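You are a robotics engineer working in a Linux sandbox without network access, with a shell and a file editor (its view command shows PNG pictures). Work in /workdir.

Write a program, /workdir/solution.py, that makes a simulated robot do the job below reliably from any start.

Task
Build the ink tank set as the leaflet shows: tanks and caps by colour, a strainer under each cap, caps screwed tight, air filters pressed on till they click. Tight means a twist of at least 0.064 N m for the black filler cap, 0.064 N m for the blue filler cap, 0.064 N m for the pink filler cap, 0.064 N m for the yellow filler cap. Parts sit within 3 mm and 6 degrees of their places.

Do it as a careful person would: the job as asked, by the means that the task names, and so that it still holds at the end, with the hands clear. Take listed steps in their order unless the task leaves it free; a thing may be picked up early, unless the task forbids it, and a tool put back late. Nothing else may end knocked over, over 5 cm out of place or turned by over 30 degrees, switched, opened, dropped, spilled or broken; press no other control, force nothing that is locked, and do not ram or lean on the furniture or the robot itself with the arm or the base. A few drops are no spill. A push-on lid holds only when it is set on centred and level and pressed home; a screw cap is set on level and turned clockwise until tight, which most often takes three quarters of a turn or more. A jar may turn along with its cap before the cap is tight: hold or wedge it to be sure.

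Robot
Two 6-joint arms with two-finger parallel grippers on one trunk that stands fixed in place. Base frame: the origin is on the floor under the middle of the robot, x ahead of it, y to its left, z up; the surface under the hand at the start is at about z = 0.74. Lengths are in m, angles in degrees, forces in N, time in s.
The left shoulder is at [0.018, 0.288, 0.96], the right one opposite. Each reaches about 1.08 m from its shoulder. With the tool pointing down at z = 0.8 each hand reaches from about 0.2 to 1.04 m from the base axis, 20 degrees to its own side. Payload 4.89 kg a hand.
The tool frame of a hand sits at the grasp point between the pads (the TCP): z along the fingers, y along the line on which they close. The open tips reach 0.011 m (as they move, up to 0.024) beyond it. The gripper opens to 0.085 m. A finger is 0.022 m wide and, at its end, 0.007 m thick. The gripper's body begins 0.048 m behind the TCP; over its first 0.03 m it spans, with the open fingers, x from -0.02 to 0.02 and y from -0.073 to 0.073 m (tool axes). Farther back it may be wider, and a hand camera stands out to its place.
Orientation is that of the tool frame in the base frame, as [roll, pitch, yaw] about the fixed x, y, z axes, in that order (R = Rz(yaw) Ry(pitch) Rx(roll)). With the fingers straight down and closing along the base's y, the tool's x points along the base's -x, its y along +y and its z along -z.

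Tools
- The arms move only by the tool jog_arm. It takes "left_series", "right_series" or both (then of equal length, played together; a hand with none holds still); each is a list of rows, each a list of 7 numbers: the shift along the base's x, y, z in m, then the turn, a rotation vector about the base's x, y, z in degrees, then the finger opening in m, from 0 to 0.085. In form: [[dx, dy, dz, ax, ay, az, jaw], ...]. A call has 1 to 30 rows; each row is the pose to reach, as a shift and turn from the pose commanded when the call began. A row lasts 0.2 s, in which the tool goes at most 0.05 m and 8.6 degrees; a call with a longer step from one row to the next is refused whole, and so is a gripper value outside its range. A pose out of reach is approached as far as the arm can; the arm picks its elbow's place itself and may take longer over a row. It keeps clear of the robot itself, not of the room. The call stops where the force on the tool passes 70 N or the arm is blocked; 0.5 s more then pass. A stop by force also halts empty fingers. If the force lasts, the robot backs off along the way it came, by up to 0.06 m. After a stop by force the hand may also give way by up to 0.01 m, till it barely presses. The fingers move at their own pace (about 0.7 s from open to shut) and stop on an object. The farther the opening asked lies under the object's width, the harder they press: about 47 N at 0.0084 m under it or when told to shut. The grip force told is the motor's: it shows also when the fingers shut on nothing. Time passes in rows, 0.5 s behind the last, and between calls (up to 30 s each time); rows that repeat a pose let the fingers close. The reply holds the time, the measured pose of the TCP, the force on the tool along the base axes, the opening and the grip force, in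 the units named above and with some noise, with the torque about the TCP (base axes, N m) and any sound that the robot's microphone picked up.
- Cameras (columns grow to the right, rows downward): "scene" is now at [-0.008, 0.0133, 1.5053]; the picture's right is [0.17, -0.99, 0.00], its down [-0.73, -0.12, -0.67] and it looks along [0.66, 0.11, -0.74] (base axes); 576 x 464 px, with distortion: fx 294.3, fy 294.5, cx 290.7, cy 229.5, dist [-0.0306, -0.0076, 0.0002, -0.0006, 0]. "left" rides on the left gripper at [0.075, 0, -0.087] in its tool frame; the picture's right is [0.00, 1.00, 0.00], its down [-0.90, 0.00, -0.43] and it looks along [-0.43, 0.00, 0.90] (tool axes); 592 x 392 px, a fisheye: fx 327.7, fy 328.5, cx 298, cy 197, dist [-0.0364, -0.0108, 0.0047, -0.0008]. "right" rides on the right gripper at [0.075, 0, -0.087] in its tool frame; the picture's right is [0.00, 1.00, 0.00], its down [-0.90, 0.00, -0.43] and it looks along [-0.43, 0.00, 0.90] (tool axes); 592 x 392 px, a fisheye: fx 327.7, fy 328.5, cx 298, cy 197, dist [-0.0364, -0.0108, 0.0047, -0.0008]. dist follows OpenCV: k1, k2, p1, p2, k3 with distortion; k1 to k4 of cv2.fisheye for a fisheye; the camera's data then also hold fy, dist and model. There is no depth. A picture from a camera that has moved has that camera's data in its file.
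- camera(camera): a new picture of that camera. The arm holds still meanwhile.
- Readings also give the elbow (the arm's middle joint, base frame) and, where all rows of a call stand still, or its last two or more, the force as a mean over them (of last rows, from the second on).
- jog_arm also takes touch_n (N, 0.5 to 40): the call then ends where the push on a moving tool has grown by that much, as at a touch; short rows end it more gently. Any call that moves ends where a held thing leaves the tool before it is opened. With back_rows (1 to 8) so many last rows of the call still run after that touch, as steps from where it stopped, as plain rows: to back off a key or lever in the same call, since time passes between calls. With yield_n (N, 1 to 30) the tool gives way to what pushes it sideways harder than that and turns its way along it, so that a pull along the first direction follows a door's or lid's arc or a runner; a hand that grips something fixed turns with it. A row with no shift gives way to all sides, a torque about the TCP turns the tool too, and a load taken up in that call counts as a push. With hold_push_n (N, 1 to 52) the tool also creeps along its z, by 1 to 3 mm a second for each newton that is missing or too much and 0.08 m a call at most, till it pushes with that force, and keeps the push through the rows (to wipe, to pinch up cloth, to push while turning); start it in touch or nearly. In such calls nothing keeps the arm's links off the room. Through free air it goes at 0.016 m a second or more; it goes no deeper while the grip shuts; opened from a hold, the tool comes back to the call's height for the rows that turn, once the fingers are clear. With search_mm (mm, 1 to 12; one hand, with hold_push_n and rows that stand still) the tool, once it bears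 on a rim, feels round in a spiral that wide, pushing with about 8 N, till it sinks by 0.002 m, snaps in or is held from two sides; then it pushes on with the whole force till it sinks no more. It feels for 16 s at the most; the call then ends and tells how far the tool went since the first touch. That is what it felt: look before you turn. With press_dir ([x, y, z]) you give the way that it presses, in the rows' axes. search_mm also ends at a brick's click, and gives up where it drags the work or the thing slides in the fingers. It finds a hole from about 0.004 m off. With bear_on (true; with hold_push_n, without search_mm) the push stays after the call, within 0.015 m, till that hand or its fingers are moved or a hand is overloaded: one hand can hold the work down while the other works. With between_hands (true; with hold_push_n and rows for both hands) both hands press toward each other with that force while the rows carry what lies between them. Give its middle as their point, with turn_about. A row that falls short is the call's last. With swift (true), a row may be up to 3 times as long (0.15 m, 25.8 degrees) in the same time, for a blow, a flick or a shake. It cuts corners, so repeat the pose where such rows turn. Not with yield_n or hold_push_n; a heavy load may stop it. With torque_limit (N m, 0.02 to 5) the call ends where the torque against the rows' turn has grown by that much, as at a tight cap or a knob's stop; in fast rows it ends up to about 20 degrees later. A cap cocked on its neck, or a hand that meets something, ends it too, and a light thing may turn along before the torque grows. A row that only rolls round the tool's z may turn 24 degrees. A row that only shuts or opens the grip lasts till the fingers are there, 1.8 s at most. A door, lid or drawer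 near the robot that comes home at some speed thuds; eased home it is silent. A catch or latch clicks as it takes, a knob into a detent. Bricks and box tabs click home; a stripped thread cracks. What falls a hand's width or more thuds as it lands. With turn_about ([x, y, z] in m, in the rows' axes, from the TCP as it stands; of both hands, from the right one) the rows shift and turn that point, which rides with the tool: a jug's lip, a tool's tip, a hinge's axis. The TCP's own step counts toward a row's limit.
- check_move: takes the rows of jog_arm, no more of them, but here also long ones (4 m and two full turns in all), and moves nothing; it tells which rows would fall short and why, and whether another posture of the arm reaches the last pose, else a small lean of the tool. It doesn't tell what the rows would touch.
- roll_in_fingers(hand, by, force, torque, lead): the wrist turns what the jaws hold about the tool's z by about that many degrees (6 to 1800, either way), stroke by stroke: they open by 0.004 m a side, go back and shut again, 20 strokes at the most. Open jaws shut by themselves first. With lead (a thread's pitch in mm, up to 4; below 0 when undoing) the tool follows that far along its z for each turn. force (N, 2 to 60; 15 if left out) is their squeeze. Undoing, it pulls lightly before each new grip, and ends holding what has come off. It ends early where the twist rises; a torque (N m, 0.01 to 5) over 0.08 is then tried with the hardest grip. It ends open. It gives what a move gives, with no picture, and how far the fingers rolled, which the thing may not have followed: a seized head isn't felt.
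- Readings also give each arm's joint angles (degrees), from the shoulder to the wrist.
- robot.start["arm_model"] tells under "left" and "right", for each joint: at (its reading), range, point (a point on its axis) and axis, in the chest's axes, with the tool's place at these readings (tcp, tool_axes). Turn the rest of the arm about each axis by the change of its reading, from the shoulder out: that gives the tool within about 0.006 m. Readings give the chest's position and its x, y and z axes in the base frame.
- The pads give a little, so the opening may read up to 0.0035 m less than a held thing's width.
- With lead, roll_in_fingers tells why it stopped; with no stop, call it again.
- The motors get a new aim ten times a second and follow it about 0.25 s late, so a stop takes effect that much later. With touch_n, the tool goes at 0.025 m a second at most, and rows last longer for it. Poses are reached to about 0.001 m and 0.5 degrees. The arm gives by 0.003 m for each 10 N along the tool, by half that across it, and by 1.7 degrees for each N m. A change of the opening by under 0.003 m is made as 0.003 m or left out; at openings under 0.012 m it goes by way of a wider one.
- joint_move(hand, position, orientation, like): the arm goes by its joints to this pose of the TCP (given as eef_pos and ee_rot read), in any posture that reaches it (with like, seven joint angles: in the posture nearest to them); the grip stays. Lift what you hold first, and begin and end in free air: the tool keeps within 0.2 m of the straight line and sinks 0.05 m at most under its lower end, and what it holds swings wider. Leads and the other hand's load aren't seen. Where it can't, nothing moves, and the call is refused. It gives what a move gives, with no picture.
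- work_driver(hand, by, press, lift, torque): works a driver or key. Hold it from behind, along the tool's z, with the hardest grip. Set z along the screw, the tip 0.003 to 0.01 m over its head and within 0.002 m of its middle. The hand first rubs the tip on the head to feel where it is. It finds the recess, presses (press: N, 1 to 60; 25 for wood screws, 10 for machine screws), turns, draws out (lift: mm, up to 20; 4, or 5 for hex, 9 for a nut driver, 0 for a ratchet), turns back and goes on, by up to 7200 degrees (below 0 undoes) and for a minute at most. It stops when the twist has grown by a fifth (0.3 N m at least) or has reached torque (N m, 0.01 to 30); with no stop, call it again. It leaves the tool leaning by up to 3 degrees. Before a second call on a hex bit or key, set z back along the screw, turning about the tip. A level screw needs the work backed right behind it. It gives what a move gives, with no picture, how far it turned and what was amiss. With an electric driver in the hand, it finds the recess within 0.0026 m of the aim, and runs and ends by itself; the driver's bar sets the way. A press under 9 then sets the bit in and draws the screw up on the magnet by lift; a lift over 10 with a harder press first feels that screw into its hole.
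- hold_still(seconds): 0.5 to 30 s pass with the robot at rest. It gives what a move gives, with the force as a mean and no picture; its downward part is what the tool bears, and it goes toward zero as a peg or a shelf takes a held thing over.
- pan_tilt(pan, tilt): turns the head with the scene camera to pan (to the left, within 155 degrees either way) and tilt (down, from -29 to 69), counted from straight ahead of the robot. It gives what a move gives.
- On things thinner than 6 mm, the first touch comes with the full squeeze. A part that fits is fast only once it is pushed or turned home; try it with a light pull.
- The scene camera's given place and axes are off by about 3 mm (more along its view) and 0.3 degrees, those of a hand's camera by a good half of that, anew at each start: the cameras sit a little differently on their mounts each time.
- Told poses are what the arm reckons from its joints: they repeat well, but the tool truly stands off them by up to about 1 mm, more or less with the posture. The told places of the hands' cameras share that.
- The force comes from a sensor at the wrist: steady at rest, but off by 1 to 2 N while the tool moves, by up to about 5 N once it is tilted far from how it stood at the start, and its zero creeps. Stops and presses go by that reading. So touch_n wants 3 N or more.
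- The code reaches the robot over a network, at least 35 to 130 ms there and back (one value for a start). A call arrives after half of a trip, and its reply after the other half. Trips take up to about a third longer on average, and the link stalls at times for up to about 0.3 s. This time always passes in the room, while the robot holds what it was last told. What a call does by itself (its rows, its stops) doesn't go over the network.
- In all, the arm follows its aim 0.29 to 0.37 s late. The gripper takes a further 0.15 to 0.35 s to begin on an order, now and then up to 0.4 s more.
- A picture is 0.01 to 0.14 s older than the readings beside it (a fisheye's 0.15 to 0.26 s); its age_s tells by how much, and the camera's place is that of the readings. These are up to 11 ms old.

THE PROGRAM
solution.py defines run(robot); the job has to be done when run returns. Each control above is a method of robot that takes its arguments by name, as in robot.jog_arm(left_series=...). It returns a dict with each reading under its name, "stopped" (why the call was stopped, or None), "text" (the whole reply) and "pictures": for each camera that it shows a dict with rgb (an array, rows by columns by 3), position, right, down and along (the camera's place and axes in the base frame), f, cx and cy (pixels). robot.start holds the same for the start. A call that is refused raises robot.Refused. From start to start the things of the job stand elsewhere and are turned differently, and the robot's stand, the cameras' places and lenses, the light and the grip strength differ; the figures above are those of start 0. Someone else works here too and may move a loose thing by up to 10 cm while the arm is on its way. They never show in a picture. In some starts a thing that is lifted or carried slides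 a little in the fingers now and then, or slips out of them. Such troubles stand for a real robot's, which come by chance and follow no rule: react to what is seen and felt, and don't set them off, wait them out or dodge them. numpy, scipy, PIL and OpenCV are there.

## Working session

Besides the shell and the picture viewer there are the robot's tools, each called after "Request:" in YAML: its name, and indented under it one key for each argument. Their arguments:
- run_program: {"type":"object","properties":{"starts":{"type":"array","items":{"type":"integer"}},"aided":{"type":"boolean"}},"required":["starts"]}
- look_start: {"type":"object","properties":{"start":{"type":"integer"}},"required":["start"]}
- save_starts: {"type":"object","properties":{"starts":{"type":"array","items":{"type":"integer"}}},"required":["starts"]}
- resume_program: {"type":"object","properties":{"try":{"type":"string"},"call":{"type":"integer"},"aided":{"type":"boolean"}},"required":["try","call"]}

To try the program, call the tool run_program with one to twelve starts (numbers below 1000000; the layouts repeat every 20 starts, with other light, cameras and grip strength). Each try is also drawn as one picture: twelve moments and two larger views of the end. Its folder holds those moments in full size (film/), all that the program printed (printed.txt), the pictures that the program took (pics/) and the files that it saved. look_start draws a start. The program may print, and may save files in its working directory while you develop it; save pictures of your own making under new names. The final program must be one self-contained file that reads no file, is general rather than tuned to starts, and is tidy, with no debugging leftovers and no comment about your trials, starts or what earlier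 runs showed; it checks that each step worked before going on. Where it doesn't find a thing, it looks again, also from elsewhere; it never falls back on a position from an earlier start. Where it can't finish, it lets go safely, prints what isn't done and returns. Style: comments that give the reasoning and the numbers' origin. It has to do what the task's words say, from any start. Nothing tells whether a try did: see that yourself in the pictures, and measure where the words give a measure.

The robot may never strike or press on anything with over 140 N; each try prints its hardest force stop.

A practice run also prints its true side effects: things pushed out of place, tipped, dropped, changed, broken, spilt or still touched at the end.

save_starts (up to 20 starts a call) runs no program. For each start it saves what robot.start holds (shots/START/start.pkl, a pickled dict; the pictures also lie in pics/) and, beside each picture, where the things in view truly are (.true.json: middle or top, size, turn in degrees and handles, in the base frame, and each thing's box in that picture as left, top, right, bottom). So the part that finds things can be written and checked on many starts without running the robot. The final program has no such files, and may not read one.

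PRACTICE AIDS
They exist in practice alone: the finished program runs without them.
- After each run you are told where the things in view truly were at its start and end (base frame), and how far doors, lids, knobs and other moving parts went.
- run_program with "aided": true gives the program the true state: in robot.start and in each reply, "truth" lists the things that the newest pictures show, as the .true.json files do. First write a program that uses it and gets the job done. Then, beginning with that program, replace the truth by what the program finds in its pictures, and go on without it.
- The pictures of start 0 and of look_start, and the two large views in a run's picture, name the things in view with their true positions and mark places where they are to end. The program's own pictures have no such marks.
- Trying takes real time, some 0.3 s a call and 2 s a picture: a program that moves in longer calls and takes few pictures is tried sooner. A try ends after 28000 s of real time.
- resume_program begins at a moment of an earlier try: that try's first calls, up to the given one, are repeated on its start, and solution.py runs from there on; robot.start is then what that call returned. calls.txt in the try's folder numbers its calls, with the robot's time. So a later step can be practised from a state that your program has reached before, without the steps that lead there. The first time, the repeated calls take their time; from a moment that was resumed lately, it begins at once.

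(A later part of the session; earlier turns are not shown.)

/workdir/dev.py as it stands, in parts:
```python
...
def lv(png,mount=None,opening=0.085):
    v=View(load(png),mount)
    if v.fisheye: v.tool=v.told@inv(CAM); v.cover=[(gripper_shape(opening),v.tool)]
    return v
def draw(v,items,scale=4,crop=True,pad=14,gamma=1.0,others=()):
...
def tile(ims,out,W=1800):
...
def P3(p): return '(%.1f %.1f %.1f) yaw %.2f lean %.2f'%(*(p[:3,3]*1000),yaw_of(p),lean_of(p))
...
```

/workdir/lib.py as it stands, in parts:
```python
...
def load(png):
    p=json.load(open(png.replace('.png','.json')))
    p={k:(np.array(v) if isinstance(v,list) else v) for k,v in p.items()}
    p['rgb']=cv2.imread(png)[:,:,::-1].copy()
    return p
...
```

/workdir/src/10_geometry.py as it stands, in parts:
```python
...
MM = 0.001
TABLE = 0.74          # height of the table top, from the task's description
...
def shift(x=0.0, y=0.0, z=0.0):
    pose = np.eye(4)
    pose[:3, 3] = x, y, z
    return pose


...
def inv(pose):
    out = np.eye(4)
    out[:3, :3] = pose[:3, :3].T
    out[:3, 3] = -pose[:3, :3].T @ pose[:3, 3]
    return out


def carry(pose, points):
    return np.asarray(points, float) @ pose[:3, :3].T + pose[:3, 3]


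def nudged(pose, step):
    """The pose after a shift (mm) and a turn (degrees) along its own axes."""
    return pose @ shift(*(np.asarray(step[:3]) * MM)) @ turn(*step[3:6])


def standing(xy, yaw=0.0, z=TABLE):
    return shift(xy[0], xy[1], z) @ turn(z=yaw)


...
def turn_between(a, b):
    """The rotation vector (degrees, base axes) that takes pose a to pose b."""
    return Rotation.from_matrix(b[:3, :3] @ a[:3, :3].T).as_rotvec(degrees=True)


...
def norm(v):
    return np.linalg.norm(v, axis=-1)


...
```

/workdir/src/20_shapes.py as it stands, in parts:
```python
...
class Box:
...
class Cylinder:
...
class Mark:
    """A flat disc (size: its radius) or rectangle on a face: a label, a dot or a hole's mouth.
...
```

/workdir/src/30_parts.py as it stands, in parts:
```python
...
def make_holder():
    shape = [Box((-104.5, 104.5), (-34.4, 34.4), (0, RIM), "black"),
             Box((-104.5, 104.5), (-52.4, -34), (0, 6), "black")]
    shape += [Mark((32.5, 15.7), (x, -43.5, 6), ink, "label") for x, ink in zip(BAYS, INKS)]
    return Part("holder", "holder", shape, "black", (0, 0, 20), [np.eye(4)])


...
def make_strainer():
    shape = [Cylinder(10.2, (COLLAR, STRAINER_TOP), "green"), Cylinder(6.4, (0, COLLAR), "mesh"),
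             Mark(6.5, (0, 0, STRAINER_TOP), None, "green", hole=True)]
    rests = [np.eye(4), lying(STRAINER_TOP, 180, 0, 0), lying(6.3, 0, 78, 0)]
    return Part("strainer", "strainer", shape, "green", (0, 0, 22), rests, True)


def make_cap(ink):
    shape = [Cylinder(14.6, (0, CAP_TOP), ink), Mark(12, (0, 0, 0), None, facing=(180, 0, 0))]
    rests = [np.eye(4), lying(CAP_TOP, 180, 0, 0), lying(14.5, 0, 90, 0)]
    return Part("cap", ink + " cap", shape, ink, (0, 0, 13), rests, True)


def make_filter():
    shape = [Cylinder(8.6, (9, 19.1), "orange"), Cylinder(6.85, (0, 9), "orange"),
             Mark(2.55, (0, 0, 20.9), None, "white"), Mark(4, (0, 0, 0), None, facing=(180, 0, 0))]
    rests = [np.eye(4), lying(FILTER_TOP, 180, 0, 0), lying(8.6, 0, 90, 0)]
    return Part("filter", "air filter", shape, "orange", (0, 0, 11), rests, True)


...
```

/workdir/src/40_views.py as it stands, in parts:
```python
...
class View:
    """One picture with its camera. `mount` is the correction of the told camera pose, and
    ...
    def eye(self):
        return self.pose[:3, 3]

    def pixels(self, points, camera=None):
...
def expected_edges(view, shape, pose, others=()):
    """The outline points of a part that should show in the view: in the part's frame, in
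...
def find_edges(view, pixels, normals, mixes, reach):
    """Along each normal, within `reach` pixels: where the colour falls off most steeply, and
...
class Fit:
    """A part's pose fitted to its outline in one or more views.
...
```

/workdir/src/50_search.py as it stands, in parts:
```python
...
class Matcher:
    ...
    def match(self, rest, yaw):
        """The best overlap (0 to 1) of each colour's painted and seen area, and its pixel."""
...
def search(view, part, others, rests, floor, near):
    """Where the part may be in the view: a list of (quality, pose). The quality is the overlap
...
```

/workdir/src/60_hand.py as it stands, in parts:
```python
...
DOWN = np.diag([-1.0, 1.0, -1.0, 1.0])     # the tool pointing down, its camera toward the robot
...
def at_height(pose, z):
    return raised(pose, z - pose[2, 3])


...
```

View /workdir/v/m.png

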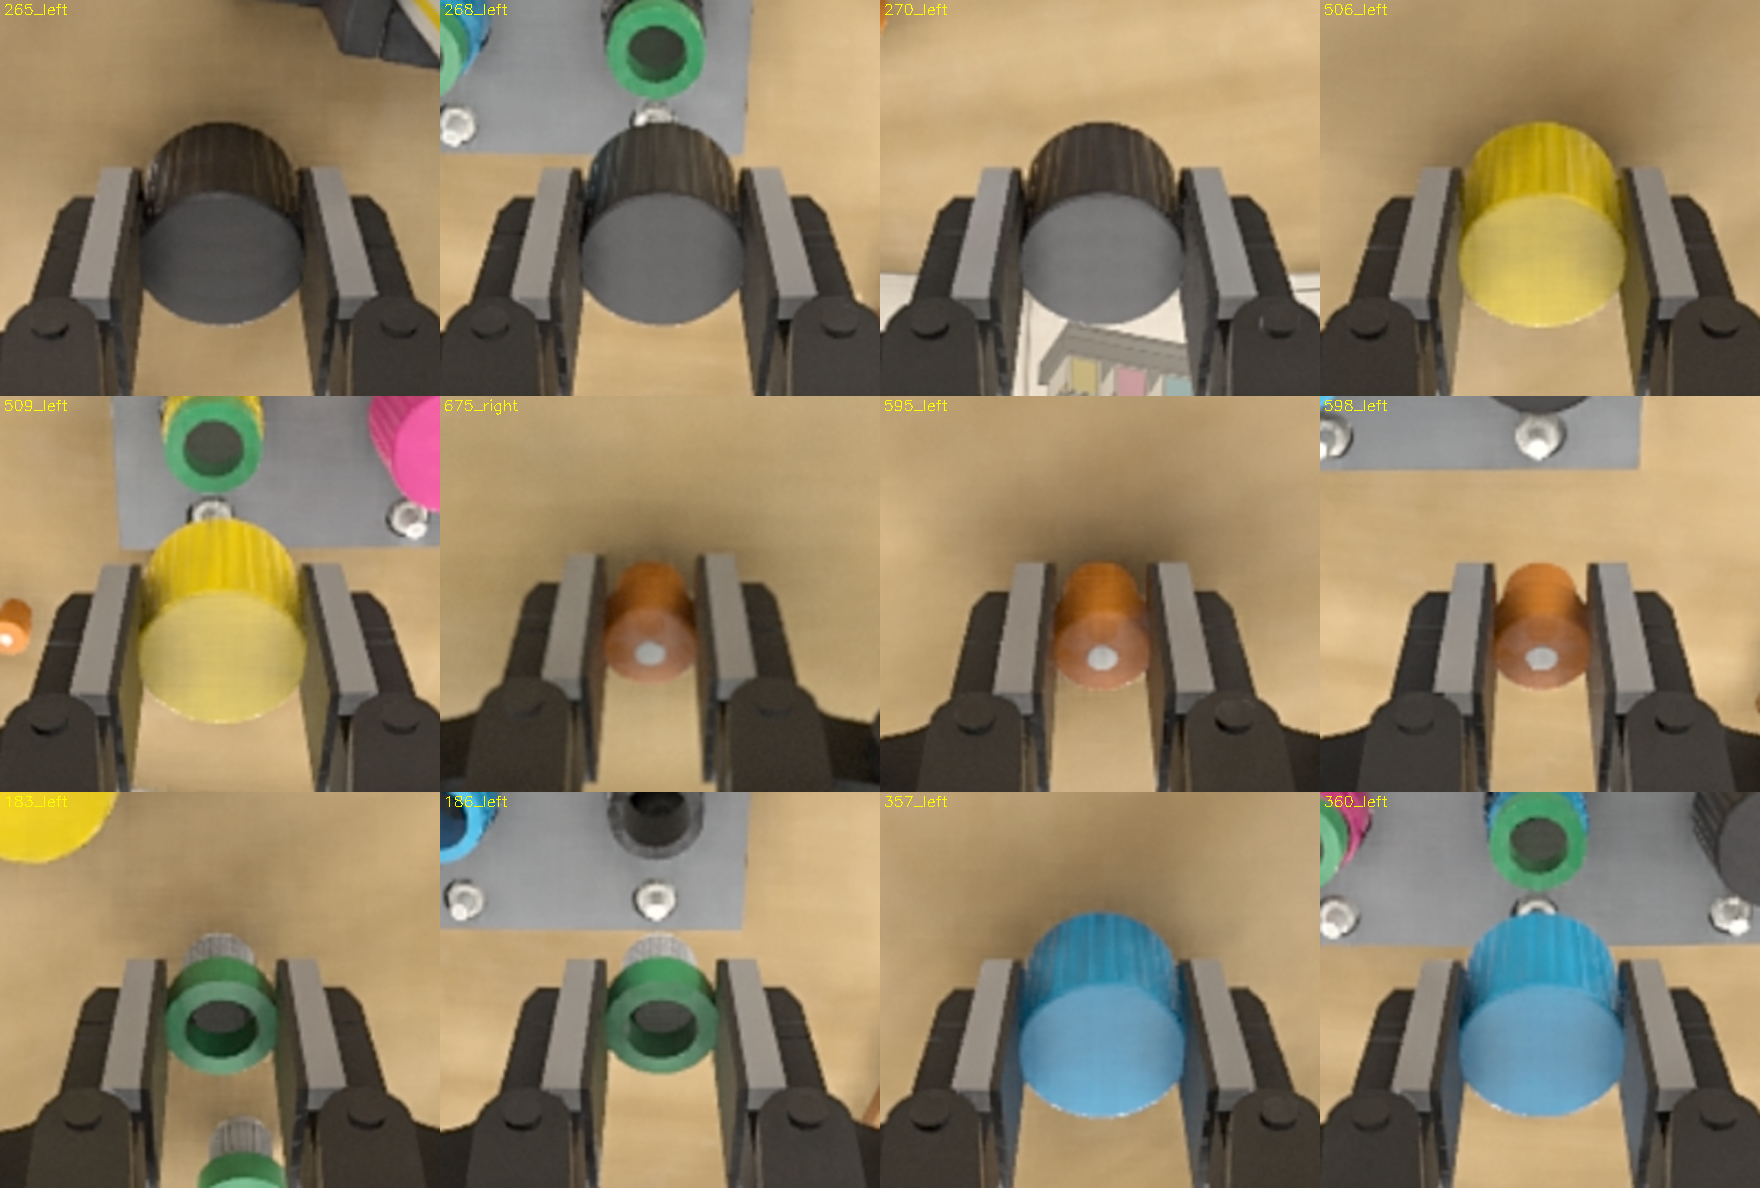

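```bash
cd /workdir && export OMP_NUM_THREADS=1 OPENBLAS_NUM_THREADS=1 && cat > t_hand.py <<'EOF'
from dev import *
M=nudged(np.eye(4),[-0.6,-0.36,2.31,-0.16,0.1,0.06])
ims=[]
for n,p,z,w in (('265',make_cap('black'),35.4,28.8),('268',make_cap('black'),35.4,28.8),('506',make_cap('yellow'),35.4,28.8),('509',make_cap('yellow'),35.4,28.8),('360',make_cap('blue'),35.4,28.8),('595',make_filter(),31.5,17.2),('598',make_filter(),31.5,17.2),('183',make_strainer(),42.6,20.2),('186',make_strainer(),42.6,20.2)):
    v=lv(f'runs/012_start0/pics/{n}_left.png',M,w*MM)
    pose=v.tool@shift(-0.5*MM,0.6*MM,z*MM)@DOWN
    f=Fit([v],p.shape,pose,(3,0.6,3,0.5,8,0.5),(12,8,5,3,2,2)); print(n,'%.2f'%f.score,f.count,f.step)
    P,px,nn,mix=expected_edges(v,p.shape,f.pose); o,s=find_edges(v,px,nn,mix,3); print('   ',np.round(o[::3],1))
    ims.append(draw(v,[(p.shape,f.pose)],5,gamma=0.7))
tile(ims,'v/m.png')
EOF
python3 t_hand.py
```

```text
265 0.83 65 [ 1.84 -0.09 -1.24  0.05 -2.29  0.  ]
    [-1.3  0.1  0.1 -0.3 -0.3 -0.  -0.1  0.4 -1.   0.1  0.  -0.3 -0.1  0.2  0.2  0.  -1.2 -1.1 -1.1  1.  -0.2 -0.1]
268 0.95 65 [ 1.78 -0.08 -1.29  0.01 -1.49  0.  ]
    [ 0.1  0.1 -0.1 -0.2 -0.2 -0.4 -0.1 -0.   0.1  0.2 -0.1 -0.   0.4  0.2 -0.2 -0.1 -0.  -0.1 -1.   0.2 -0.1 -0.1]
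506 0.94 66 [ 1.89 -0.13 -1.35 -0.04 -0.68 -0.  ]
    [ 0.1  0.  -0.1 -0.3  0.  -0.2  0.1  0.5  0.9  0.1 -0.  -0.3 -0.2 -0.2 -0.1  0.2  0.   1.   1.2  0.1 -0.1 -0.6]
509 0.83 66 [ 1.77 -0.12 -1.23 -0.04  0.04  0.  ]
    [ 0.2 -0.  -0.2 -0.4 -0.  -0.1 -0.   0.3  0.4  0.  -0.5 -0.2 -0.6 -0.6 -0.7  0.1  0.1  0.7  1.1 -1.6 -3.2 -0.6]
360 0.83 66 [ 1.39 -0.13 -1.18 -0.03 -0.54 -0.  ]
    [ 0.1 -0.1 -0.2 -0.1  0.1  0.1  0.2  0.3  0.   0.3 -0.  -0.1 -0.4 -0.1  0.   0.2 -0.  -0.4 -1.6 -3.2 -3.2 -1.3]
595 0.99 68 [ 1.52 -0.08 -1.76 -0.06 -0.05 -0.  ]
    [-0.5 -0.   0.1  0.  -0.3 -0.4 -0.3 -0.4 -0.1  0.8 -0.1 -0.6 -0.5 -0.2  0.1  0.2 -0.1 -0.  -0.1 -0.1 -0.1 -0.3  0.1]
598 0.90 60 [ 1.07 -0.2  -0.61 -0.01 -1.04 -0.  ]
    [-0.7  2.   2.3 -0.5 -0.7 -0.  -0.9 -1.  -1.1 -0.1 -0.1 -0.2  0.1  0.2 -0.1  0.1 -0.1 -0.4  0.2 -0.4]
183 0.88 93 [ 1.14 -0.16 -0.98  0.03 -0.77  0.  ]
    [-0.7  0.1  0.3  0.3  0.1  0.1 -0.6  0.  -0.1 -0.3 -0.3 -0.2 -0.   0.1  1.  -0.6 -0.6  0.   0.6  1.1 -3.2  0.1  0.  -0.6  0.1  0.4  0.6  0.4 -0.2 -0.2 -0.1]
186 0.80 94 [ 1.32 -0.12 -1.37  0.02 -0.66  0.  ]
    [-0.8  0.1  0.1  0.1  0.   0.2 -0.6 -0.2 -0.1 -0.2 -0.4 -0.2 -0.1 -0.  -2.4 -0.2 -1.1 -1.4 -0.2  2.   2.9 -0.3 -0.1 -0.1 -0.1  0.2  0.5  0.4  0.9 -0.3 -0.4
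 -0.1]
```

View /workdir/v/m.png

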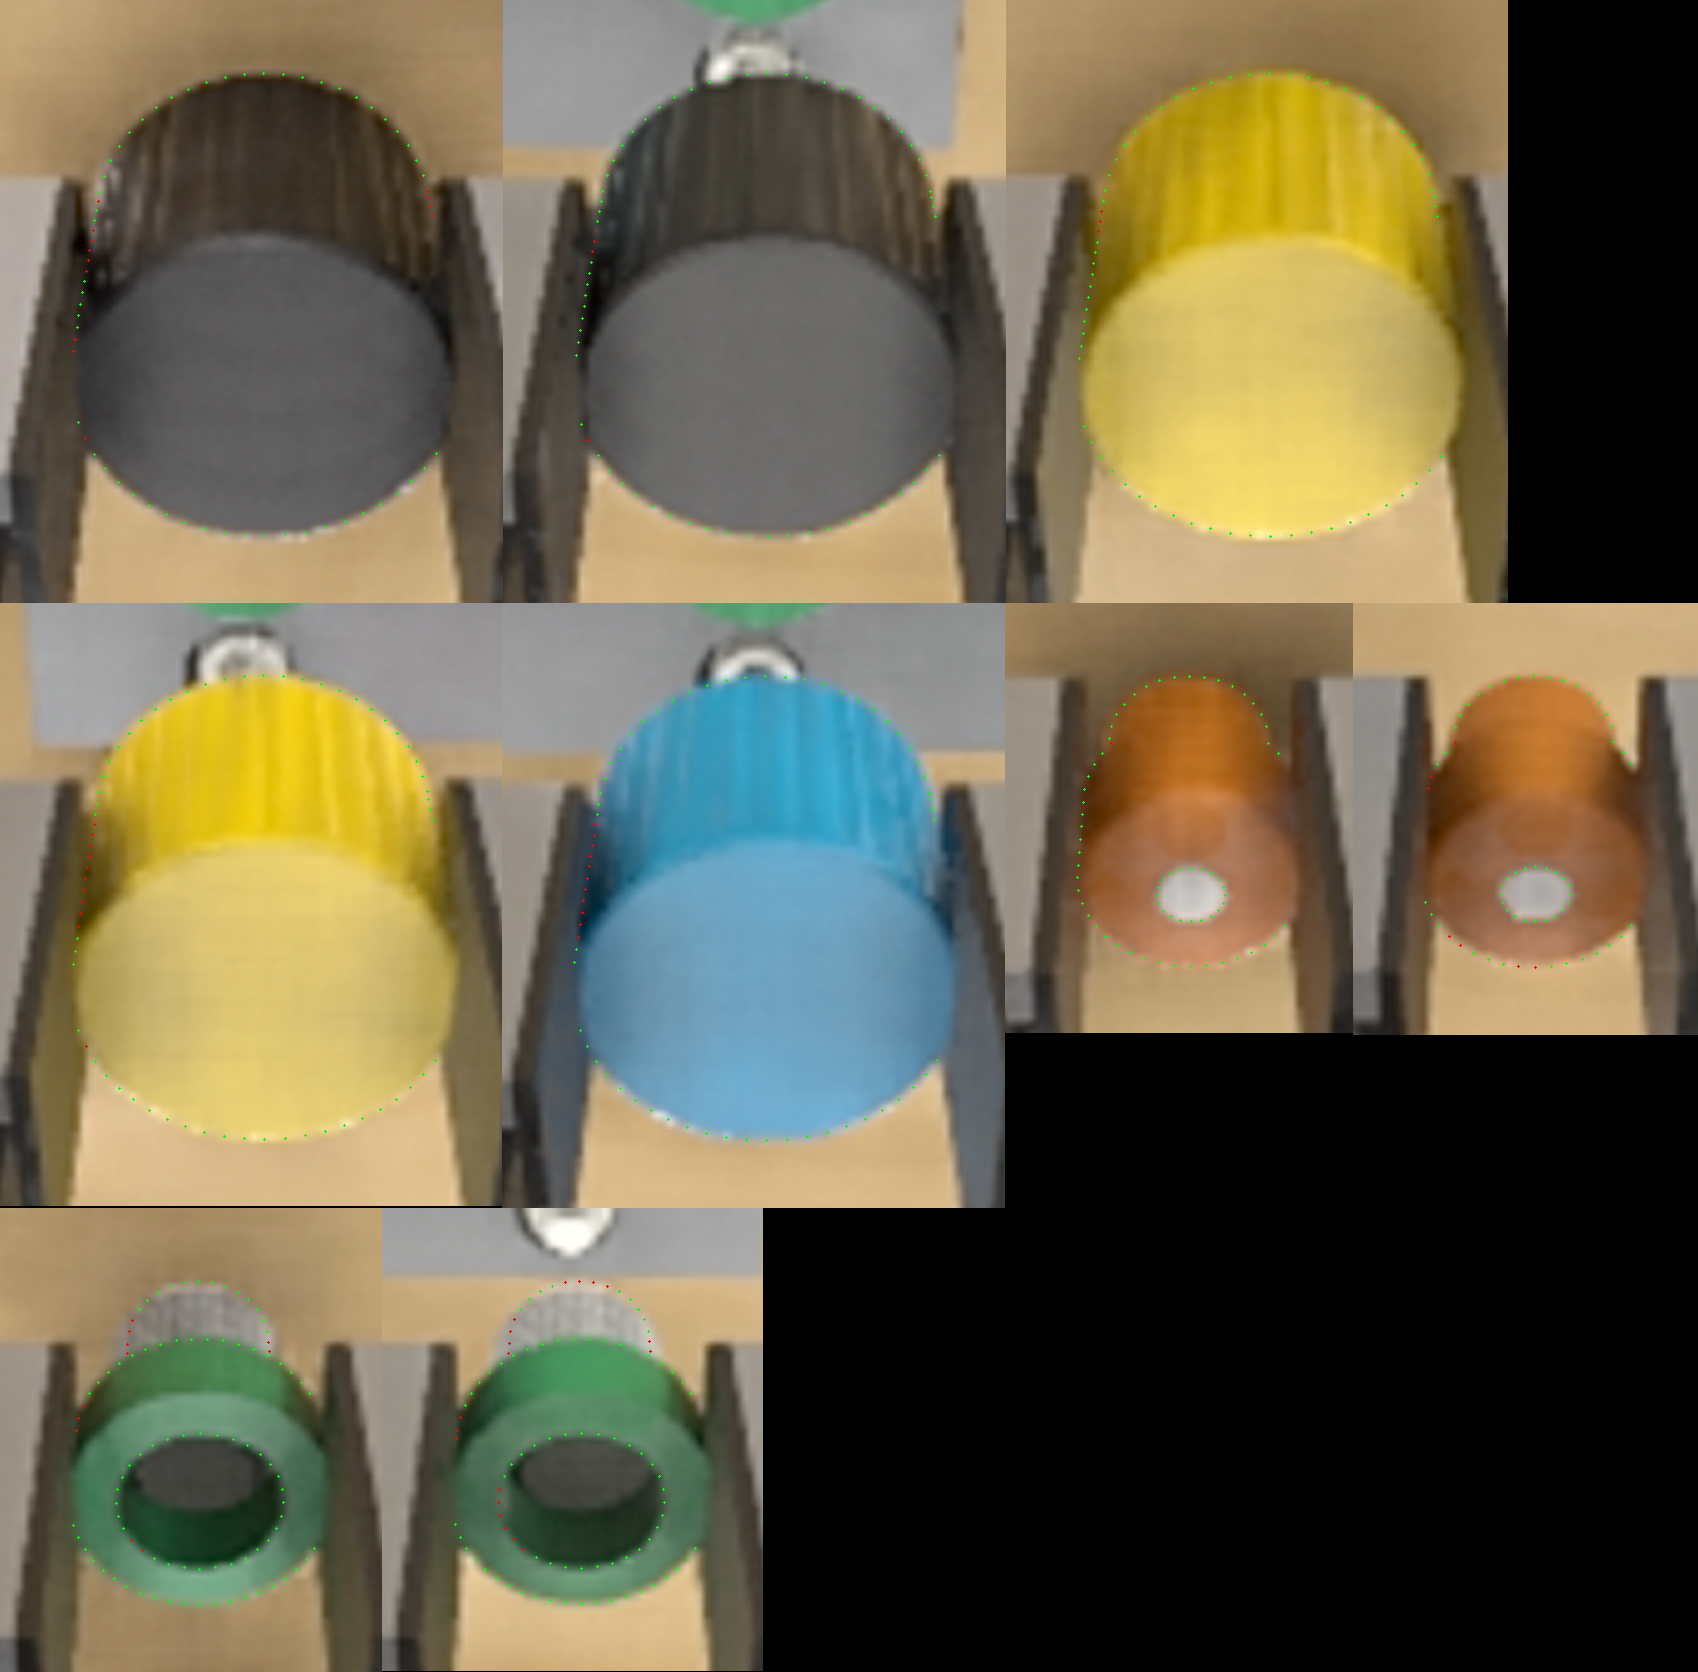

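```bash
cd /workdir && export OMP_NUM_THREADS=1 OPENBLAS_NUM_THREADS=1 && grep -c "insert n.* {'touch_n': 4}" runs/012_start0/printed.txt; python3 - <<'EOF'
from dev import *
print([t for t in json.load(open('shots/0/pics/000_scene.true.json'))['things'] if 'holder' in t['name']])
def mstr(m): return np.r_[m[:3,3]*1000,turn_between(np.eye(4),m)]
H=standing((0.6865,0.156),-84); h=make_holder()
F=[f'runs/012_start0/pics/{n}_left.png' for n in('021','024','026')]
for mf in ((1.7,1.7,2.5,.2,.2,.2),(1.7,1.7,0.01,.2,.2,.2)):
  for zf in (0.5,3):
    vs=[lv(f) for f in F]; f=Fit(vs,h.shape,H,(6,6,zf,.1,.1,3),mount_freedom=mf); print(f.score,P3(f.pose),mstr(f.mount))
M=nudged(np.eye(4),[-0.96,-0.05,0.55,-0.17,0.09,0.06]); ims=[]
for fn in F:
    v=lv(fn,M); f=Fit([v],h.shape,H,(6,6,0.01,.01,.01,3)); print(f.score,P3(f.pose))
    P,px,nn,mix=expected_edges(v,h.shape,f.pose); o,s=find_edges(v,px,nn,mix,3); mmpp=norm(carry(f.pose,P)-v.eye)/v.focal[0]*1000
    for name,sel in (('x+',(P[:,0]>0.104)),('x-',P[:,0]<-0.104),('y+',P[:,1]>0.034),('y-ledge',P[:,1]<-0.052),('labels',(abs(P[:,2]-0.006)<1e-4)&(abs(P[:,0])<0.1)&(P[:,1]>-0.052)&(P[:,1]<-0.0345))):
        for z in (0,6,28):
            k=sel&(abs(P[:,2]*1000-z)<0.1)
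            if k.sum()>4: print('  ',name,z,k.sum(),'off px %.2f mm %.2f'%(np.median(o[k]),np.median((o*mmpp)[k])))
    ims.append(draw(v,[(h.shape,f.pose)],2.2,gamma=0.7))
tile(ims,'v/m.png')
EOF
```

```text
35
[{'name': 'tank holder', 'centre': [0.678, 0.155, 0.754], 'size': [0.209, 0.087, 0.028], 'yaw': -84.0, 'tilt': 0, 'foot_top_z': [0.74, 0.768], 'box': [253, 213, 315, 239]}]
0.8337330135891287 (686.0 156.6 740.3) yaw -84.13 lean 0.05 [-0.84 -1.06  1.75 -0.33  0.21  0.09]
0.8304 (686.0 156.6 742.1) yaw -84.10 lean 0.05 [-0.82  0.24  0.1  -0.19  0.21  0.05]
0.8073541167066347 (685.7 156.8 741.5) yaw -84.07 lean 0.04 [-0.86 -0.2   0.   -0.21  0.24  0.03]
0.8286629303442754 (686.0 156.6 742.2) yaw -84.09 lean 0.04 [-0.83  0.29  0.   -0.19  0.22  0.05]
0.8725490196078431 (685.5 155.5 740.0) yaw -84.09 lean 0.00
   x+ 6 10 off px 0.42 mm 0.60
   x+ 28 43 off px 0.15 mm 0.21
   x- 6 10 off px 0.53 mm 0.78
   x- 28 43 off px 0.12 mm 0.17
   y+ 28 60 off px 0.28 mm 0.39
   y-ledge 6 60 off px 0.04 mm 0.06
   labels 6 152 off px 0.28 mm 0.40
0.5124653739612188 (684.8 157.2 740.0) yaw -83.97 lean 0.00
   x+ 6 6 off px 2.40 mm 2.12
   x+ 28 43 off px 1.44 mm 1.15
   x- 6 6 off px 0.57 mm 0.41
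   x- 28 38 off px 0.01 mm 0.01
   y+ 28 59 off px 2.27 mm 1.59
   y-ledge 6 60 off px 0.32 mm 0.26
   labels 6 120 off px 0.15 mm 0.11
0.8008298755186722 (685.9 156.6 740.0) yaw -84.17 lean 0.00
   x+ 6 11 off px 2.48 mm 1.94
   x+ 28 33 off px 1.49 mm 1.10
   x- 6 11 off px 0.60 mm 0.43
   x- 28 43 off px 0.04 mm 0.03
   y+ 28 58 off px 0.18 mm 0.13
   y-ledge 0 60 off px 0.31 mm 0.22
   labels 6 232 off px 0.15 mm 0.10
```

View /workdir/v/m.png

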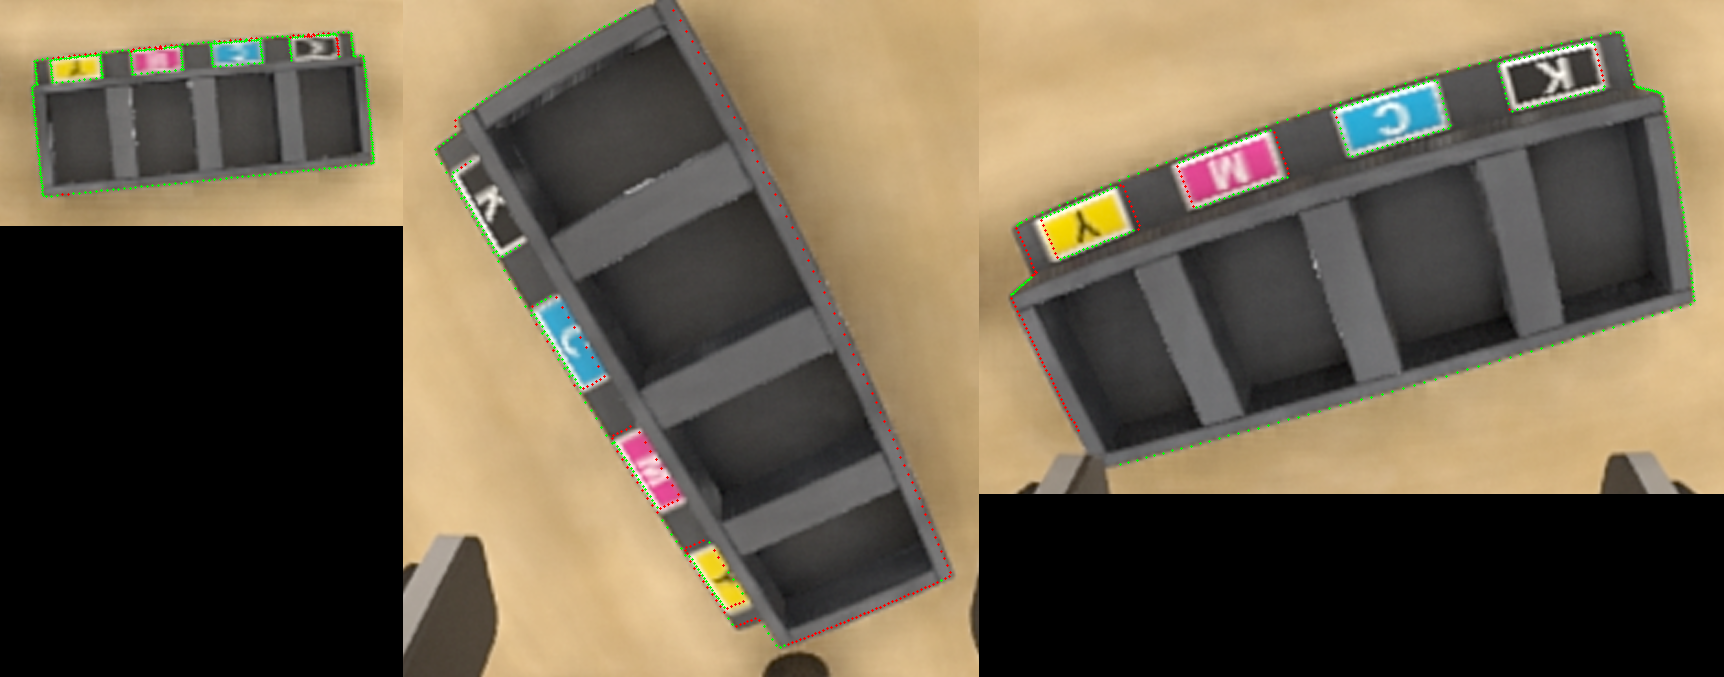

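```bash
cd /workdir && export OMP_NUM_THREADS=1 OPENBLAS_NUM_THREADS=1 && cat > runlib.py <<'EOF'
from dev import *
import re
def cams(run):
    """(who, picture file, following fit lines) for each hand picture of a run"""
    L=open(f'{run}/printed.txt').read().split('\n'); files=[f for f in sorted(glob.glob(f'{run}/pics/*.png'),key=lambda f:int(f.split('/')[-1].split('_')[0])) if not f.split('/')[-1].startswith('000') and 'scene' not in f]
    out=[]; part=None; w=85
    for i,l in enumerate(L):
        m=re.match(r">> (pick|insert|inspect) \[(.*)\]",l)
        if m: part=[x for x in re.findall(r"'([^']*)'",m[2]) if x and x not in('left','right')][0]
        m=re.search(r' w([\d.]+)/',l)
        if m: w=float(m[1])
        if ' cam ' in l:
            fits=[]; j=i+1
            while j<len(L) and L[j].startswith('    fit'): fits.append(L[j]); j+=1
            out.append(dict(n=int(l.split()[0][1:]),hand=l.split()[1],who=l.split()[3],file=files[len(out)],fits=fits,part=part,w=w,line=i+1))
    return out
def fitpose(l):
    m=re.search(r'\(([-\d.]+) ([-\d.]+) ([-\d.]+)\) y([-\d.]+)',l); return standing((float(m[1])*MM,float(m[2])*MM),float(m[4]),float(m[3])*MM)
def mount(run):
    for l in open(f'{run}/printed.txt'):
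        if l.startswith('    mount'): return nudged(np.eye(4),[float(x) for x in re.findall(r'[-\d.]+',l)])
EOF
cat > t_dims2.py <<'EOF'
from runlib import *
from scipy.optimize import least_squares
run='runs/012_start0'; C=cams(run); M=mount(run)
def solve(name,make,x0,sel):
    S=[(lv(c['file'],M,c['w']*MM),at_height(fitpose(c['fits'][0]),TABLE),c['part']) for c in C if sel(c) and c['hand']=='l' and c['who'].startswith('look<pick')]
    x=np.array(x0,float); P=[p for _,p,_ in S]
    for it in range(5):
        A=[];B=[]
        for k,(v,_,pn) in enumerate(S):
            sh=make(x,pn); P[k]=Fit([v],sh,P[k],(3,3,0.01,0,0,0),(4,3,2)).pose
            pts,px,nn,mix=expected_edges(v,sh,P[k]); o,s=find_edges(v,px,nn,mix,2); ok=s>15
            J=np.zeros((len(px),len(x)+2*len(S)))
            for j in range(len(x)):
                d=x.copy(); d[j]+=0.05; q=expected_edges(v,make(d,pn),P[k])[1]
                near=np.argmin(norm(q[None]-px[:,None]),1); dd=q[near]-px; J[:,j]=np.where(norm(dd)<0.3,(dd*nn).sum(1)/0.05,0)
            for j in range(2):
                J[:,len(x)+2*k+j]=((v.pixels(carry(P[k],pts+np.eye(3)[j]*0.1*MM))-px)*nn).sum(1)/0.1
            A.append(J[ok]);B.append(o[ok])
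        A=np.vstack(A);B=np.concatenate(B); w=1/(1+(B/0.7)**2)
        d=np.linalg.solve(A.T@(A*w[:,None])+np.eye(A.shape[1])*1.0,A.T@(B*w)); x+=d[:len(x)]
    print(name,len(S),x,'rms',np.sqrt(np.average(B**2,weights=w)))
solve('cap r,top',lambda x,pn:[Cylinder(x[0],(0,x[1]),pn.split()[0])],[14.4,24.6],lambda c:c['part'] and 'cap' in c['part'])
solve('filter r1,top,r2,dot r,dot z',lambda x,pn:[Cylinder(x[0],(9,x[1]),'orange'),Cylinder(x[2],(0,9),'orange'),Mark(x[3],(0,0,x[4]),None,'white')],[8.5,19.1,6.8,2.5,20.9],lambda c:c['part']=='air filter')
solve('strainer r,collar,top,stem r,hole r',lambda x,pn:[Cylinder(x[0],(x[1],x[2]),'green'),Cylinder(x[3],(0,x[1]),'mesh'),Mark(x[4],(0,0,x[2]+0.01),None,'green',hole=True)],[10.1,17,25,6.4,6.5],lambda c:c['part']=='strainer')
solve('tank hx hy top neck r y top',lambda x,pn:[Box((-x[0],x[0]),(-x[1],x[1]),(3,x[2]),'white'),Cylinder(x[3],(x[2],x[5]),pn.split()[0],at=(0,x[4])),Mark(7.8,(0,x[4],x[5]+.01),None,None if 'black' in pn else pn.split()[0],hole=True)],[17.9,27.9,70,11,-11,92],lambda c:c['part'] and 'tank' in c['part'])
print({t['name']:t['size'] for t in json.load(open('shots/0/pics/000_scene.true.json'))['things']})
EOF
python3 t_dims2.py; grep -n "insert n.* {'touch_n': 4}.*stopped\|>> insert" runs/012_start0/printed.txt | cut -c1-100 | awk '/>> insert/{printf "\n%s %s: ",$4,$5; next}{printf "%s ",$11}'
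```

```text
cap r,top 12 [14.62 23.79] rms 0.2770886106424573
filter r1,top,r2,dot r,dot z 8 [ 8.56 18.64  6.89  2.5  20.63] rms 0.2624775457711049
strainer r,collar,top,stem r,hole r 8 [10.34 14.2  22.62  7.5   6.52] rms 0.24821179510002664
tank hx hy top neck r y top 8 [ 17.59  27.62  70.88  10.88 -10.9   92.8 ] rms 0.26364422330377685
{'tank holder': [0.209, 0.087, 0.028], 'black ink tank': [0.036, 0.056, 0.092], 'ink strainer': [0.02, 0.02, 0.025], 'blue ink tank': [0.036, 0.056, 0.092], 'pink ink tank': [0.036, 0.056, 0.092], 'yellow ink tank': [0.036, 0.056, 0.092], 'tank cover plate': [0.204, 0.055, 0.005], 'black filler cap': [0.029, 0.029, 0.025], 'air filter': [0.018, 0.018, 0.02], 'blue filler cap': [0.029, 0.029, 0.025], 'pink filler cap': [0.029, 0.029, 0.025]}

'black tank',: 232.3 
'blue tank',: 180.9 
'pink tank',: 129.2 128.7 130.0 127.4 130.1 128.4 128.6 
'yellow tank',: 79.3 
'cover plate',: 155.1 
'strainer', '',: 232.9 
'strainer', '',: 180.4 
'strainer', '',: 128.3 
'strainer', '',: 77.0 
'black cap',: 
'black cap',: 231.5 
'blue cap',: 181.1 
'pink cap',: 128.6 128.2 129.8 127.5 130.0 127.8 128.7 
'yellow cap',: 
'yellow cap',: 78.7 78.4 79.7 77.5 
'air filter',: 235.9 
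'air filter',: 184.8 184.4 
'air filter',: 131.8 
'air filter',: 79.4 
```

```bash
cd /workdir && f=runs/012_start0/printed.txt; sed -n 126,166p $f | cut -c1-135 | grep -v "insert n[123]  "; echo; sed -n 588,622p $f | cut -c1-135 | grep -v "insert n[123]  "; echo; sed -n 709,732p $f | cut -c1-135| grep -v "insert n[123]  "
```

```text
  #70 l cam look<pick<fetch
    fit confirm<pick<fetch 0.96/187 [-0.12  1.21  0.    0.05  0.27 -0.15] (794.4 602.5 739.9) y66.9 l0.3
    fit fit_in_fingers<pick<fetch 0.98/187 [-0.07  0.03 -0.17  0.03  0.18  0.03] (794.3 602.4 739.7) y66.9 l0.5
  #71 t170 l pick<fetch n5  -> (794.8 601.9 861.9) y67.1 l0.2 F[ 0.6 -0.1 -0.5] Tz0.010 w56.0/50.0 g23 
    held (0.7 1.8 65.9) y-179.8 l179.6 ref (0.7 1.8 66.1) y-179.8 l179.5
>> insert ['left', 'pink tank', '', 2] cpu 43
  #72 t175 l travel<view_set<insert n21  -> (693.9 70.4 934.1) y-83.4 l0.8 F[-0.1  0.7 -0.9] Tz0.000 w56.0/50.0 g23 
  #74 l cam look<look<view_set
    fit fit_in_fingers<look<view_set 0.65/187 [-2.02 -0.46  0.11  0.92  0.38  0.37] (694.4 72.8 867.9) y-83.3 l1.0
    fit confirm<sight<view_set 0.94/319 [-0.05  0.22  0.16 -0.27 -0.39  0.08] (685.3 156.9 740.2) y-83.6 l0.5
  #76 t182 l travel<insert n20 {'touch_n': 6} -> (688.3 129.3 840.2) y-83.9 l1.4 F[-0.7  0.5  0. ] Tz0.010 w56.0/50.0 g23 
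  #78 t186 l insert n21 {'touch_n': 4} -> (688.5 129.2 833.4) y-83.9 l1.4 F[-0.2 -0.6  0.7] Tz0.020 w56.0/50.0 g23 ["stopped in row 7 (
  #80 t189 l insert n21 {'touch_n': 4} -> (686.7 128.7 833.6) y-83.6 l1.1 F[ 0.3 -0.6  1.2] Tz0.020 w56.0/50.0 g23 ["stopped in row 6 (
  #82 t192 l insert n21 {'touch_n': 4} -> (687.7 130.0 833.5) y-83.6 l1.1 F[0.4 0.2 0.6] Tz0.020 w56.0/50.0 g23 ["stopped in row 6 (lef
  #84 t195 l insert n21 {'touch_n': 4} -> (687.7 127.4 833.5) y-83.6 l1.2 F[-0.2  0.5  0.9] Tz0.020 w56.0/50.0 g23 ["stopped in row 7 (
  #86 t199 l insert n21 {'touch_n': 4} -> (689.8 130.1 825.1) y-83.8 l1.4 F[ 0.8 -1.3 -0.2] Tz0.030 w56.0/50.0 g23 ["stopped in row 13 
  #88 t203 l insert n21 {'touch_n': 4} -> (689.4 128.4 831.2) y-83.7 l1.1 F[ 0.7  1.  -0.4] Tz0.010 w56.0/50.0 g23 ["stopped in row 8 (
  #90 t209 l insert n21 {'touch_n': 4} -> (690.4 128.6 814.2) y-83.7 l1.1 F[-0.3  0.3  0.8] Tz-0.020 w56.0/50.0 g23 ["stopped in row 21
  #93 t214 l let_go<insert n4  -> (690.2 129.0 885.0) y-83.8 l1.4 F[-0.5 -0.4  0. ] Tz0.010 w66.1/66.0 g0 
>> inspect ['left', 'pink tank'] cpu 43
  #94 t218 l travel<view_set<inspect n15  -> (707.7 133.1 885.7) y6.3 l0.2 F[-0.3  0.  -0.3] Tz0.000 w66.1/66.0 g0 
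  #95 l cam look<look<view_set
    fit confirm<sight<view_set 0.86/1059 [-0.04 -0.26  0.24 -0.03  0.15  0.02] (685.0 156.9 740.2) y-83.6 l0.2
    fit inspect 1.00/272 [ 0.5   0.49 -0.42  0.05 -0.06 -0.22] (688.4 130.6 747.6) y-83.8 l0.1
>> install ['yellow tank', 3] cpu 43
>> pick ['yellow tank', ''] cpu 43
  #96 t220 l travel<pick<fetch n7  -> (692.5 376.6 885.4) y11.0 l0.2 F[0.3 0.3 0.6] Tz0.000 w68.8/68.0 g0 
  #97 t222 l travel<pick<fetch n6 {'touch_n': 6} -> (692.4 376.4 861.9) y11.0 l0.3 F[0.2 0.  0.6] Tz0.010 w68.8/68.0 g0 
  #98 l cam look<pick<fetch
    fit confirm<sight<pick 1.00/292 [ 1.7   1.86 -0.06 -0.04  0.21  0.08] (693.5 378.5 740.0) y11.3 l0.2

  #381 t772 l set_jaw<pick<fetch n3  -> (560.9 16.4 775.3) y-30.1 l0.3 F[0.  0.  0.2] Tz-0.010 w28.4/22.3 g27 
  #382 l cam look<pick<fetch
    fit confirm<pick<fetch 0.78/64 [ 1.04  0.78 -0.08 -0.04  0.    0.  ] (562.3 16.8 739.9) y-0.0 l0.1
    fit fit_in_fingers<pick<fetch 0.83/65 [ 0.64 -0.09 -0.98 -0.04  0.1   0.  ] (562.8 16.4 738.9) y-30.1 l0.1
  #383 t774 l pick<fetch n2  -> (560.9 16.3 798.6) y-30.1 l0.1 F[-1.  -0.1 -0.8] Tz-0.010 w28.4/22.3 g28 
    held (-0.9 0.9 35.4) y180.0 l179.7 ref (-1.6 0.8 36.4) y-180.0 l179.6
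>> insert ['left', 'pink cap', '', 2] cpu 50
  #384 t776 l travel<view_set<insert n10  -> (696.0 131.4 903.5) y6.2 l0.3 F[ 0.  -0.9 -0.1] Tz-0.020 w28.4/22.3 g28 
  #385 l cam look<look<view_set
    fit fit_in_fingers<look<view_set 0.71/63 [ 0.99  0.34 -0.86 -0.14 -0.8  -0.  ] (697.8 133.0 867.2) y6.2 l0.8
    fit confirm<sight<view_set 0.75/1187 [ 0.12 -0.07  0.12  0.06 -0.1  -0.01] (684.8 157.0 740.1) y-83.9 l0.1
    fit insert 0.61/38 [-0.21 -2.32 -0.    0.    0.    0.  ] (685.2 131.1 748.0) y-83.9 l0.0
  #387 t780 l travel<insert n4 {'touch_n': 6} -> (673.4 128.7 889.5) y6.2 l0.3 F[-0.3 -0.1  0.9] Tz0.010 w28.4/22.3 g27 
  #389 t783 l insert n21 {'touch_n': 4} -> (673.9 128.6 883.3) y6.2 l0.3 F[-0.1  0.4  1.5] Tz0.000 w28.4/22.3 g28 ["stopped in row 7 (l
  #391 t786 l insert n21 {'touch_n': 4} -> (672.5 128.2 883.1) y6.2 l0.3 F[ 0.1 -0.1  1. ] Tz0.000 w28.4/22.3 g28 ["stopped in row 6 (l
  #393 t789 l insert n21 {'touch_n': 4} -> (672.9 129.8 883.3) y6.2 l0.3 F[ 0.3 -0.2  0.7] Tz-0.010 w28.4/22.3 g28 ["stopped in row 7 (
  #395 t792 l insert n21 {'touch_n': 4} -> (672.4 127.5 883.3) y6.2 l0.3 F[ 0.6 -0.2  1. ] Tz-0.020 w28.4/22.3 g27 ["stopped in row 7 (
  #397 t795 l insert n21 {'touch_n': 4} -> (674.5 130.0 883.4) y6.2 l0.3 F[-0.5  0.6  1. ] Tz-0.020 w28.4/22.3 g28 ["stopped in row 7 (
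  #399 t799 l insert n21 {'touch_n': 4} -> (674.3 127.8 883.4) y5.7 l0.4 F[-0.2  0.5  1.7] Tz-0.020 w28.4/22.3 g28 ["stopped in row 7 (
  #401 t805 l insert n21 {'touch_n': 4} -> (675.1 128.7 866.9) y6.2 l0.2 F[ 0.5 -0.3  0.9] Tz0.010 w28.4/22.3 g28 ["stopped in row 21 (
>> screw ['left', 'pink cap'] cpu 50
  #405 t813 l travel<screw n19  -> (675.7 129.9 891.1) y145.8 l0.3 F[-0.4 -0.5 -0.7] Tz0.000 w41.6/40.8 g0 
  #406 t815 l travel<screw n7 {'touch_n': 6} -> (676.5 129.6 863.8) y145.8 l0.2 F[ 0.3 -0.7 -0.4] Tz0.000 w41.6/40.8 g0 
  #407 t816 l screw n1  -> (676.5 129.6 863.9) y145.8 l0.2 F[ 0.4 -0.7 -0.4] Tz0.000 w41.6/40.8 g0 

    fit confirm<pick<fetch 0.51/63 [ 0.58  1.09 -0.03 -0.01 -0.    0.  ] (799.5 154.2 740.0) y-10.2 l0.0
    fit fit_in_fingers<pick<fetch 0.44/66 [ 1.09  0.23 -1.11 -0.07  0.61  0.  ] (799.9 153.2 738.9) y-10.6 l0.6
  #475 t958 l pick<fetch n2  -> (798.1 153.0 798.3) y-10.0 l0.4 F[0.8 0.2 0.4] Tz-0.020 w28.8/22.3 g28 
    held (0.3 0.3 35.1) y180.0 l179.9 ref (-0.8 0.6 36.2) y180.0 l179.5
>> insert ['left', 'yellow cap', '', 3] cpu 51
  #476 t961 l travel<view_set<insert n8  -> (702.0 80.3 903.3) y5.9 l0.3 F[-0.2 -0.1  0.4] Tz-0.020 w28.8/22.3 g27 
  #477 l cam look<look<view_set
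    fit fit_in_fingers<look<view_set 0.42/65 [ 0.91  0.01 -0.16  0.   -0.07 -0.  ] (702.7 80.8 868.0) y5.9 l0.4
    fit confirm<sight<view_set 0.82/1124 [-0.23  0.12 -0.13  0.02 -0.09  0.04] (684.7 157.4 739.9) y-83.9 l0.1
    fit insert 0.79/28 [-0.38 -1.16  0.    0.    0.    0.  ] (691.8 80.1 748.0) y-83.9 l0.0
  #479 t964 l travel<insert n4 {'touch_n': 6} -> (681.4 78.9 889.1) y5.9 l0.2 F[0.2 0.9 0.6] Tz0.010 w28.8/22.3 g27 
  #481 t967 l insert n21 {'touch_n': 4} -> (681.7 78.7 882.9) y5.9 l0.2 F[-0.1 -0.4  1.1] Tz-0.010 w28.8/22.3 g28 ["stopped in row 7 (l
  #483 t970 l insert n21 {'touch_n': 4} -> (679.9 78.4 883.0) y6.4 l0.2 F[0.5 0.2 1.1] Tz0.000 w28.8/22.3 g27 ["stopped in row 7 (left 
  #485 t974 l insert n21 {'touch_n': 4} -> (680.8 79.7 883.0) y6.4 l0.1 F[0.8 0.4 0.4] Tz-0.010 w28.8/22.3 g28 ["stopped in row 7 (left
  #487 t980 l insert n21 {'touch_n': 4} -> (680.6 77.5 866.8) y5.9 l0.1 F[-0.3  0.3  1.6] Tz-0.020 w28.8/22.3 g27 ["stopped in row 20 (
>> screw ['left', 'yellow cap'] cpu 52
```

```bash
cd /workdir && export OMP_NUM_THREADS=1 OPENBLAS_NUM_THREADS=1 && python3 - <<'EOF'
from runlib import *
import pickle
for s in (0,1,2,7,13):
    st=pickle.load(open(f'shots/{s}/start.pkl','rb'))
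    for n in('left','right'):
        P=shift(*st[n+'_eef_pos']); P[:3,:3]=Rotation.from_euler('xyz',st[n+'_ee_rot'],degrees=True).as_matrix()
        c=inv(P)@View(st['pictures'][n]).told; print(s,n,c[:3,3]*1000,turn_between(CAM,c),st['pictures'][n]['f'],end=' | ')
    print()
print(st['pictures']['left']['right'],st['pictures']['left']['position'])
C=cams('runs/012_start0'); ims=[]
for c in C:
    if c['part'] and ('tank' in c['part'] or 'plate' in c['part']) and any('in_fingers' in f for f in c['fits']):
        print(c['file'],[f for f in c['fits'] if 'in_fingers' in f]); 
        if len(ims)<8: ims.append(cv2.resize(cv2.imread(c['file'])[100:392,190:410],None,fx=2,fy=2))
tile(ims,'v/m.png')
EOF
```

```text
0 left [ 75.65   0.84 -87.73] [-0.02  0.09 -0.03] 327.7 | 0 right [ 75.2   -0.03 -86.5 ] [-0.01  0.01  0.  ] 327.7 | 
1 left [ 74.8  -1.1 -87.9] [0.1  0.02 0.04] 327.7 | 1 right [ 75.     0.43 -86.3 ] [ 0.06 -0.04  0.06] 327.7 | 
2 left [ 74.2   0.9 -87.8] [-0.07 -0.09  0.  ] 327.7 | 2 right [ 75.7  -0.  -86.3] [-0.06 -0.04  0.09] 327.7 | 
7 left [ 74.55  -0.88 -87.77] [-0.05 -0.06 -0.05] 327.7 | 7 right [ 75.1   0.5 -86.3] [ 0.   -0.03 -0.01] 327.7 | 
13 left [ 74.8  -1.  -87.7] [ 0.03  0.03 -0.02] 327.7 | 13 right [ 74.7    0.07 -86.4 ] [-0.02  0.02 -0.08] 327.7 | 
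[-0.  1. -0.] [0.45 0.19 1.09]
runs/012_start0/pics/038_left.png ['    fit fit_in_fingers<pick<fetch 0.95/171 [-0.15  0.02 -0.3   0.04  0.3   0.08] (628.4 547.5 739.5) y96.0 l0.5']
runs/012_start0/pics/043_left.png ['    fit fit_in_fingers<look<view_set 0.84/171 [-2.29 -0.54 -0.27  0.55  0.42  0.43] (684.4 176.5 867.7) y-83.5 l0.7']
runs/012_start0/pics/063_left.png ['    fit fit_in_fingers<pick<fetch 0.98/185 [-0.19  0.02 -0.36  0.04  0.35  0.04] (605.0 433.0 739.4) y87.7 l0.5']
runs/012_start0/pics/069_left.png ['    fit fit_in_fingers<look<view_set 0.84/184 [-2.08 -0.51 -0.32  0.47  0.51  0.28] (688.5 125.2 867.4) y-83.4 l0.6']
runs/012_start0/pics/090_left.png ['    fit fit_in_fingers<pick<fetch 0.98/187 [-0.07  0.03 -0.17  0.03  0.18  0.03] (794.3 602.4 739.7) y66.9 l0.5']
runs/012_start0/pics/094_left.png ['    fit fit_in_fingers<look<view_set 0.65/187 [-2.02 -0.46  0.11  0.92  0.38  0.37] (694.4 72.8 867.9) y-83.3 l1.0']
runs/012_start0/pics/127_left.png ['    fit fit_in_fingers<pick<fetch 0.97/185 [-0.05  0.02 -0.28  0.04  0.24 -0.05] (693.3 379.5 739.5) y11.5 l0.6']
runs/012_start0/pics/131_left.png ['    fit fit_in_fingers<look<view_set 0.84/178 [-0.51 -0.46 -0.02  0.44  0.16  0.22] (699.1 19.3 867.8) y-83.3 l0.2']
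runs/012_start0/pics/149_left.png ['    fit fit_in_fingers<pick<fetch 0.80/292 [ 0.04 -0.    0.16 -0.03  0.17  0.  ] (812.4 429.0 752.5) y-97.5 l0.5']
runs/012_start0/pics/152_left.png ['    fit fit_in_fingers<look<view_set 0.50/299 [-0.06  0.24 -2.06 -0.01 -2.36  0.21] (615.8 149.6 869.9) y-83.8 l2.5']
```

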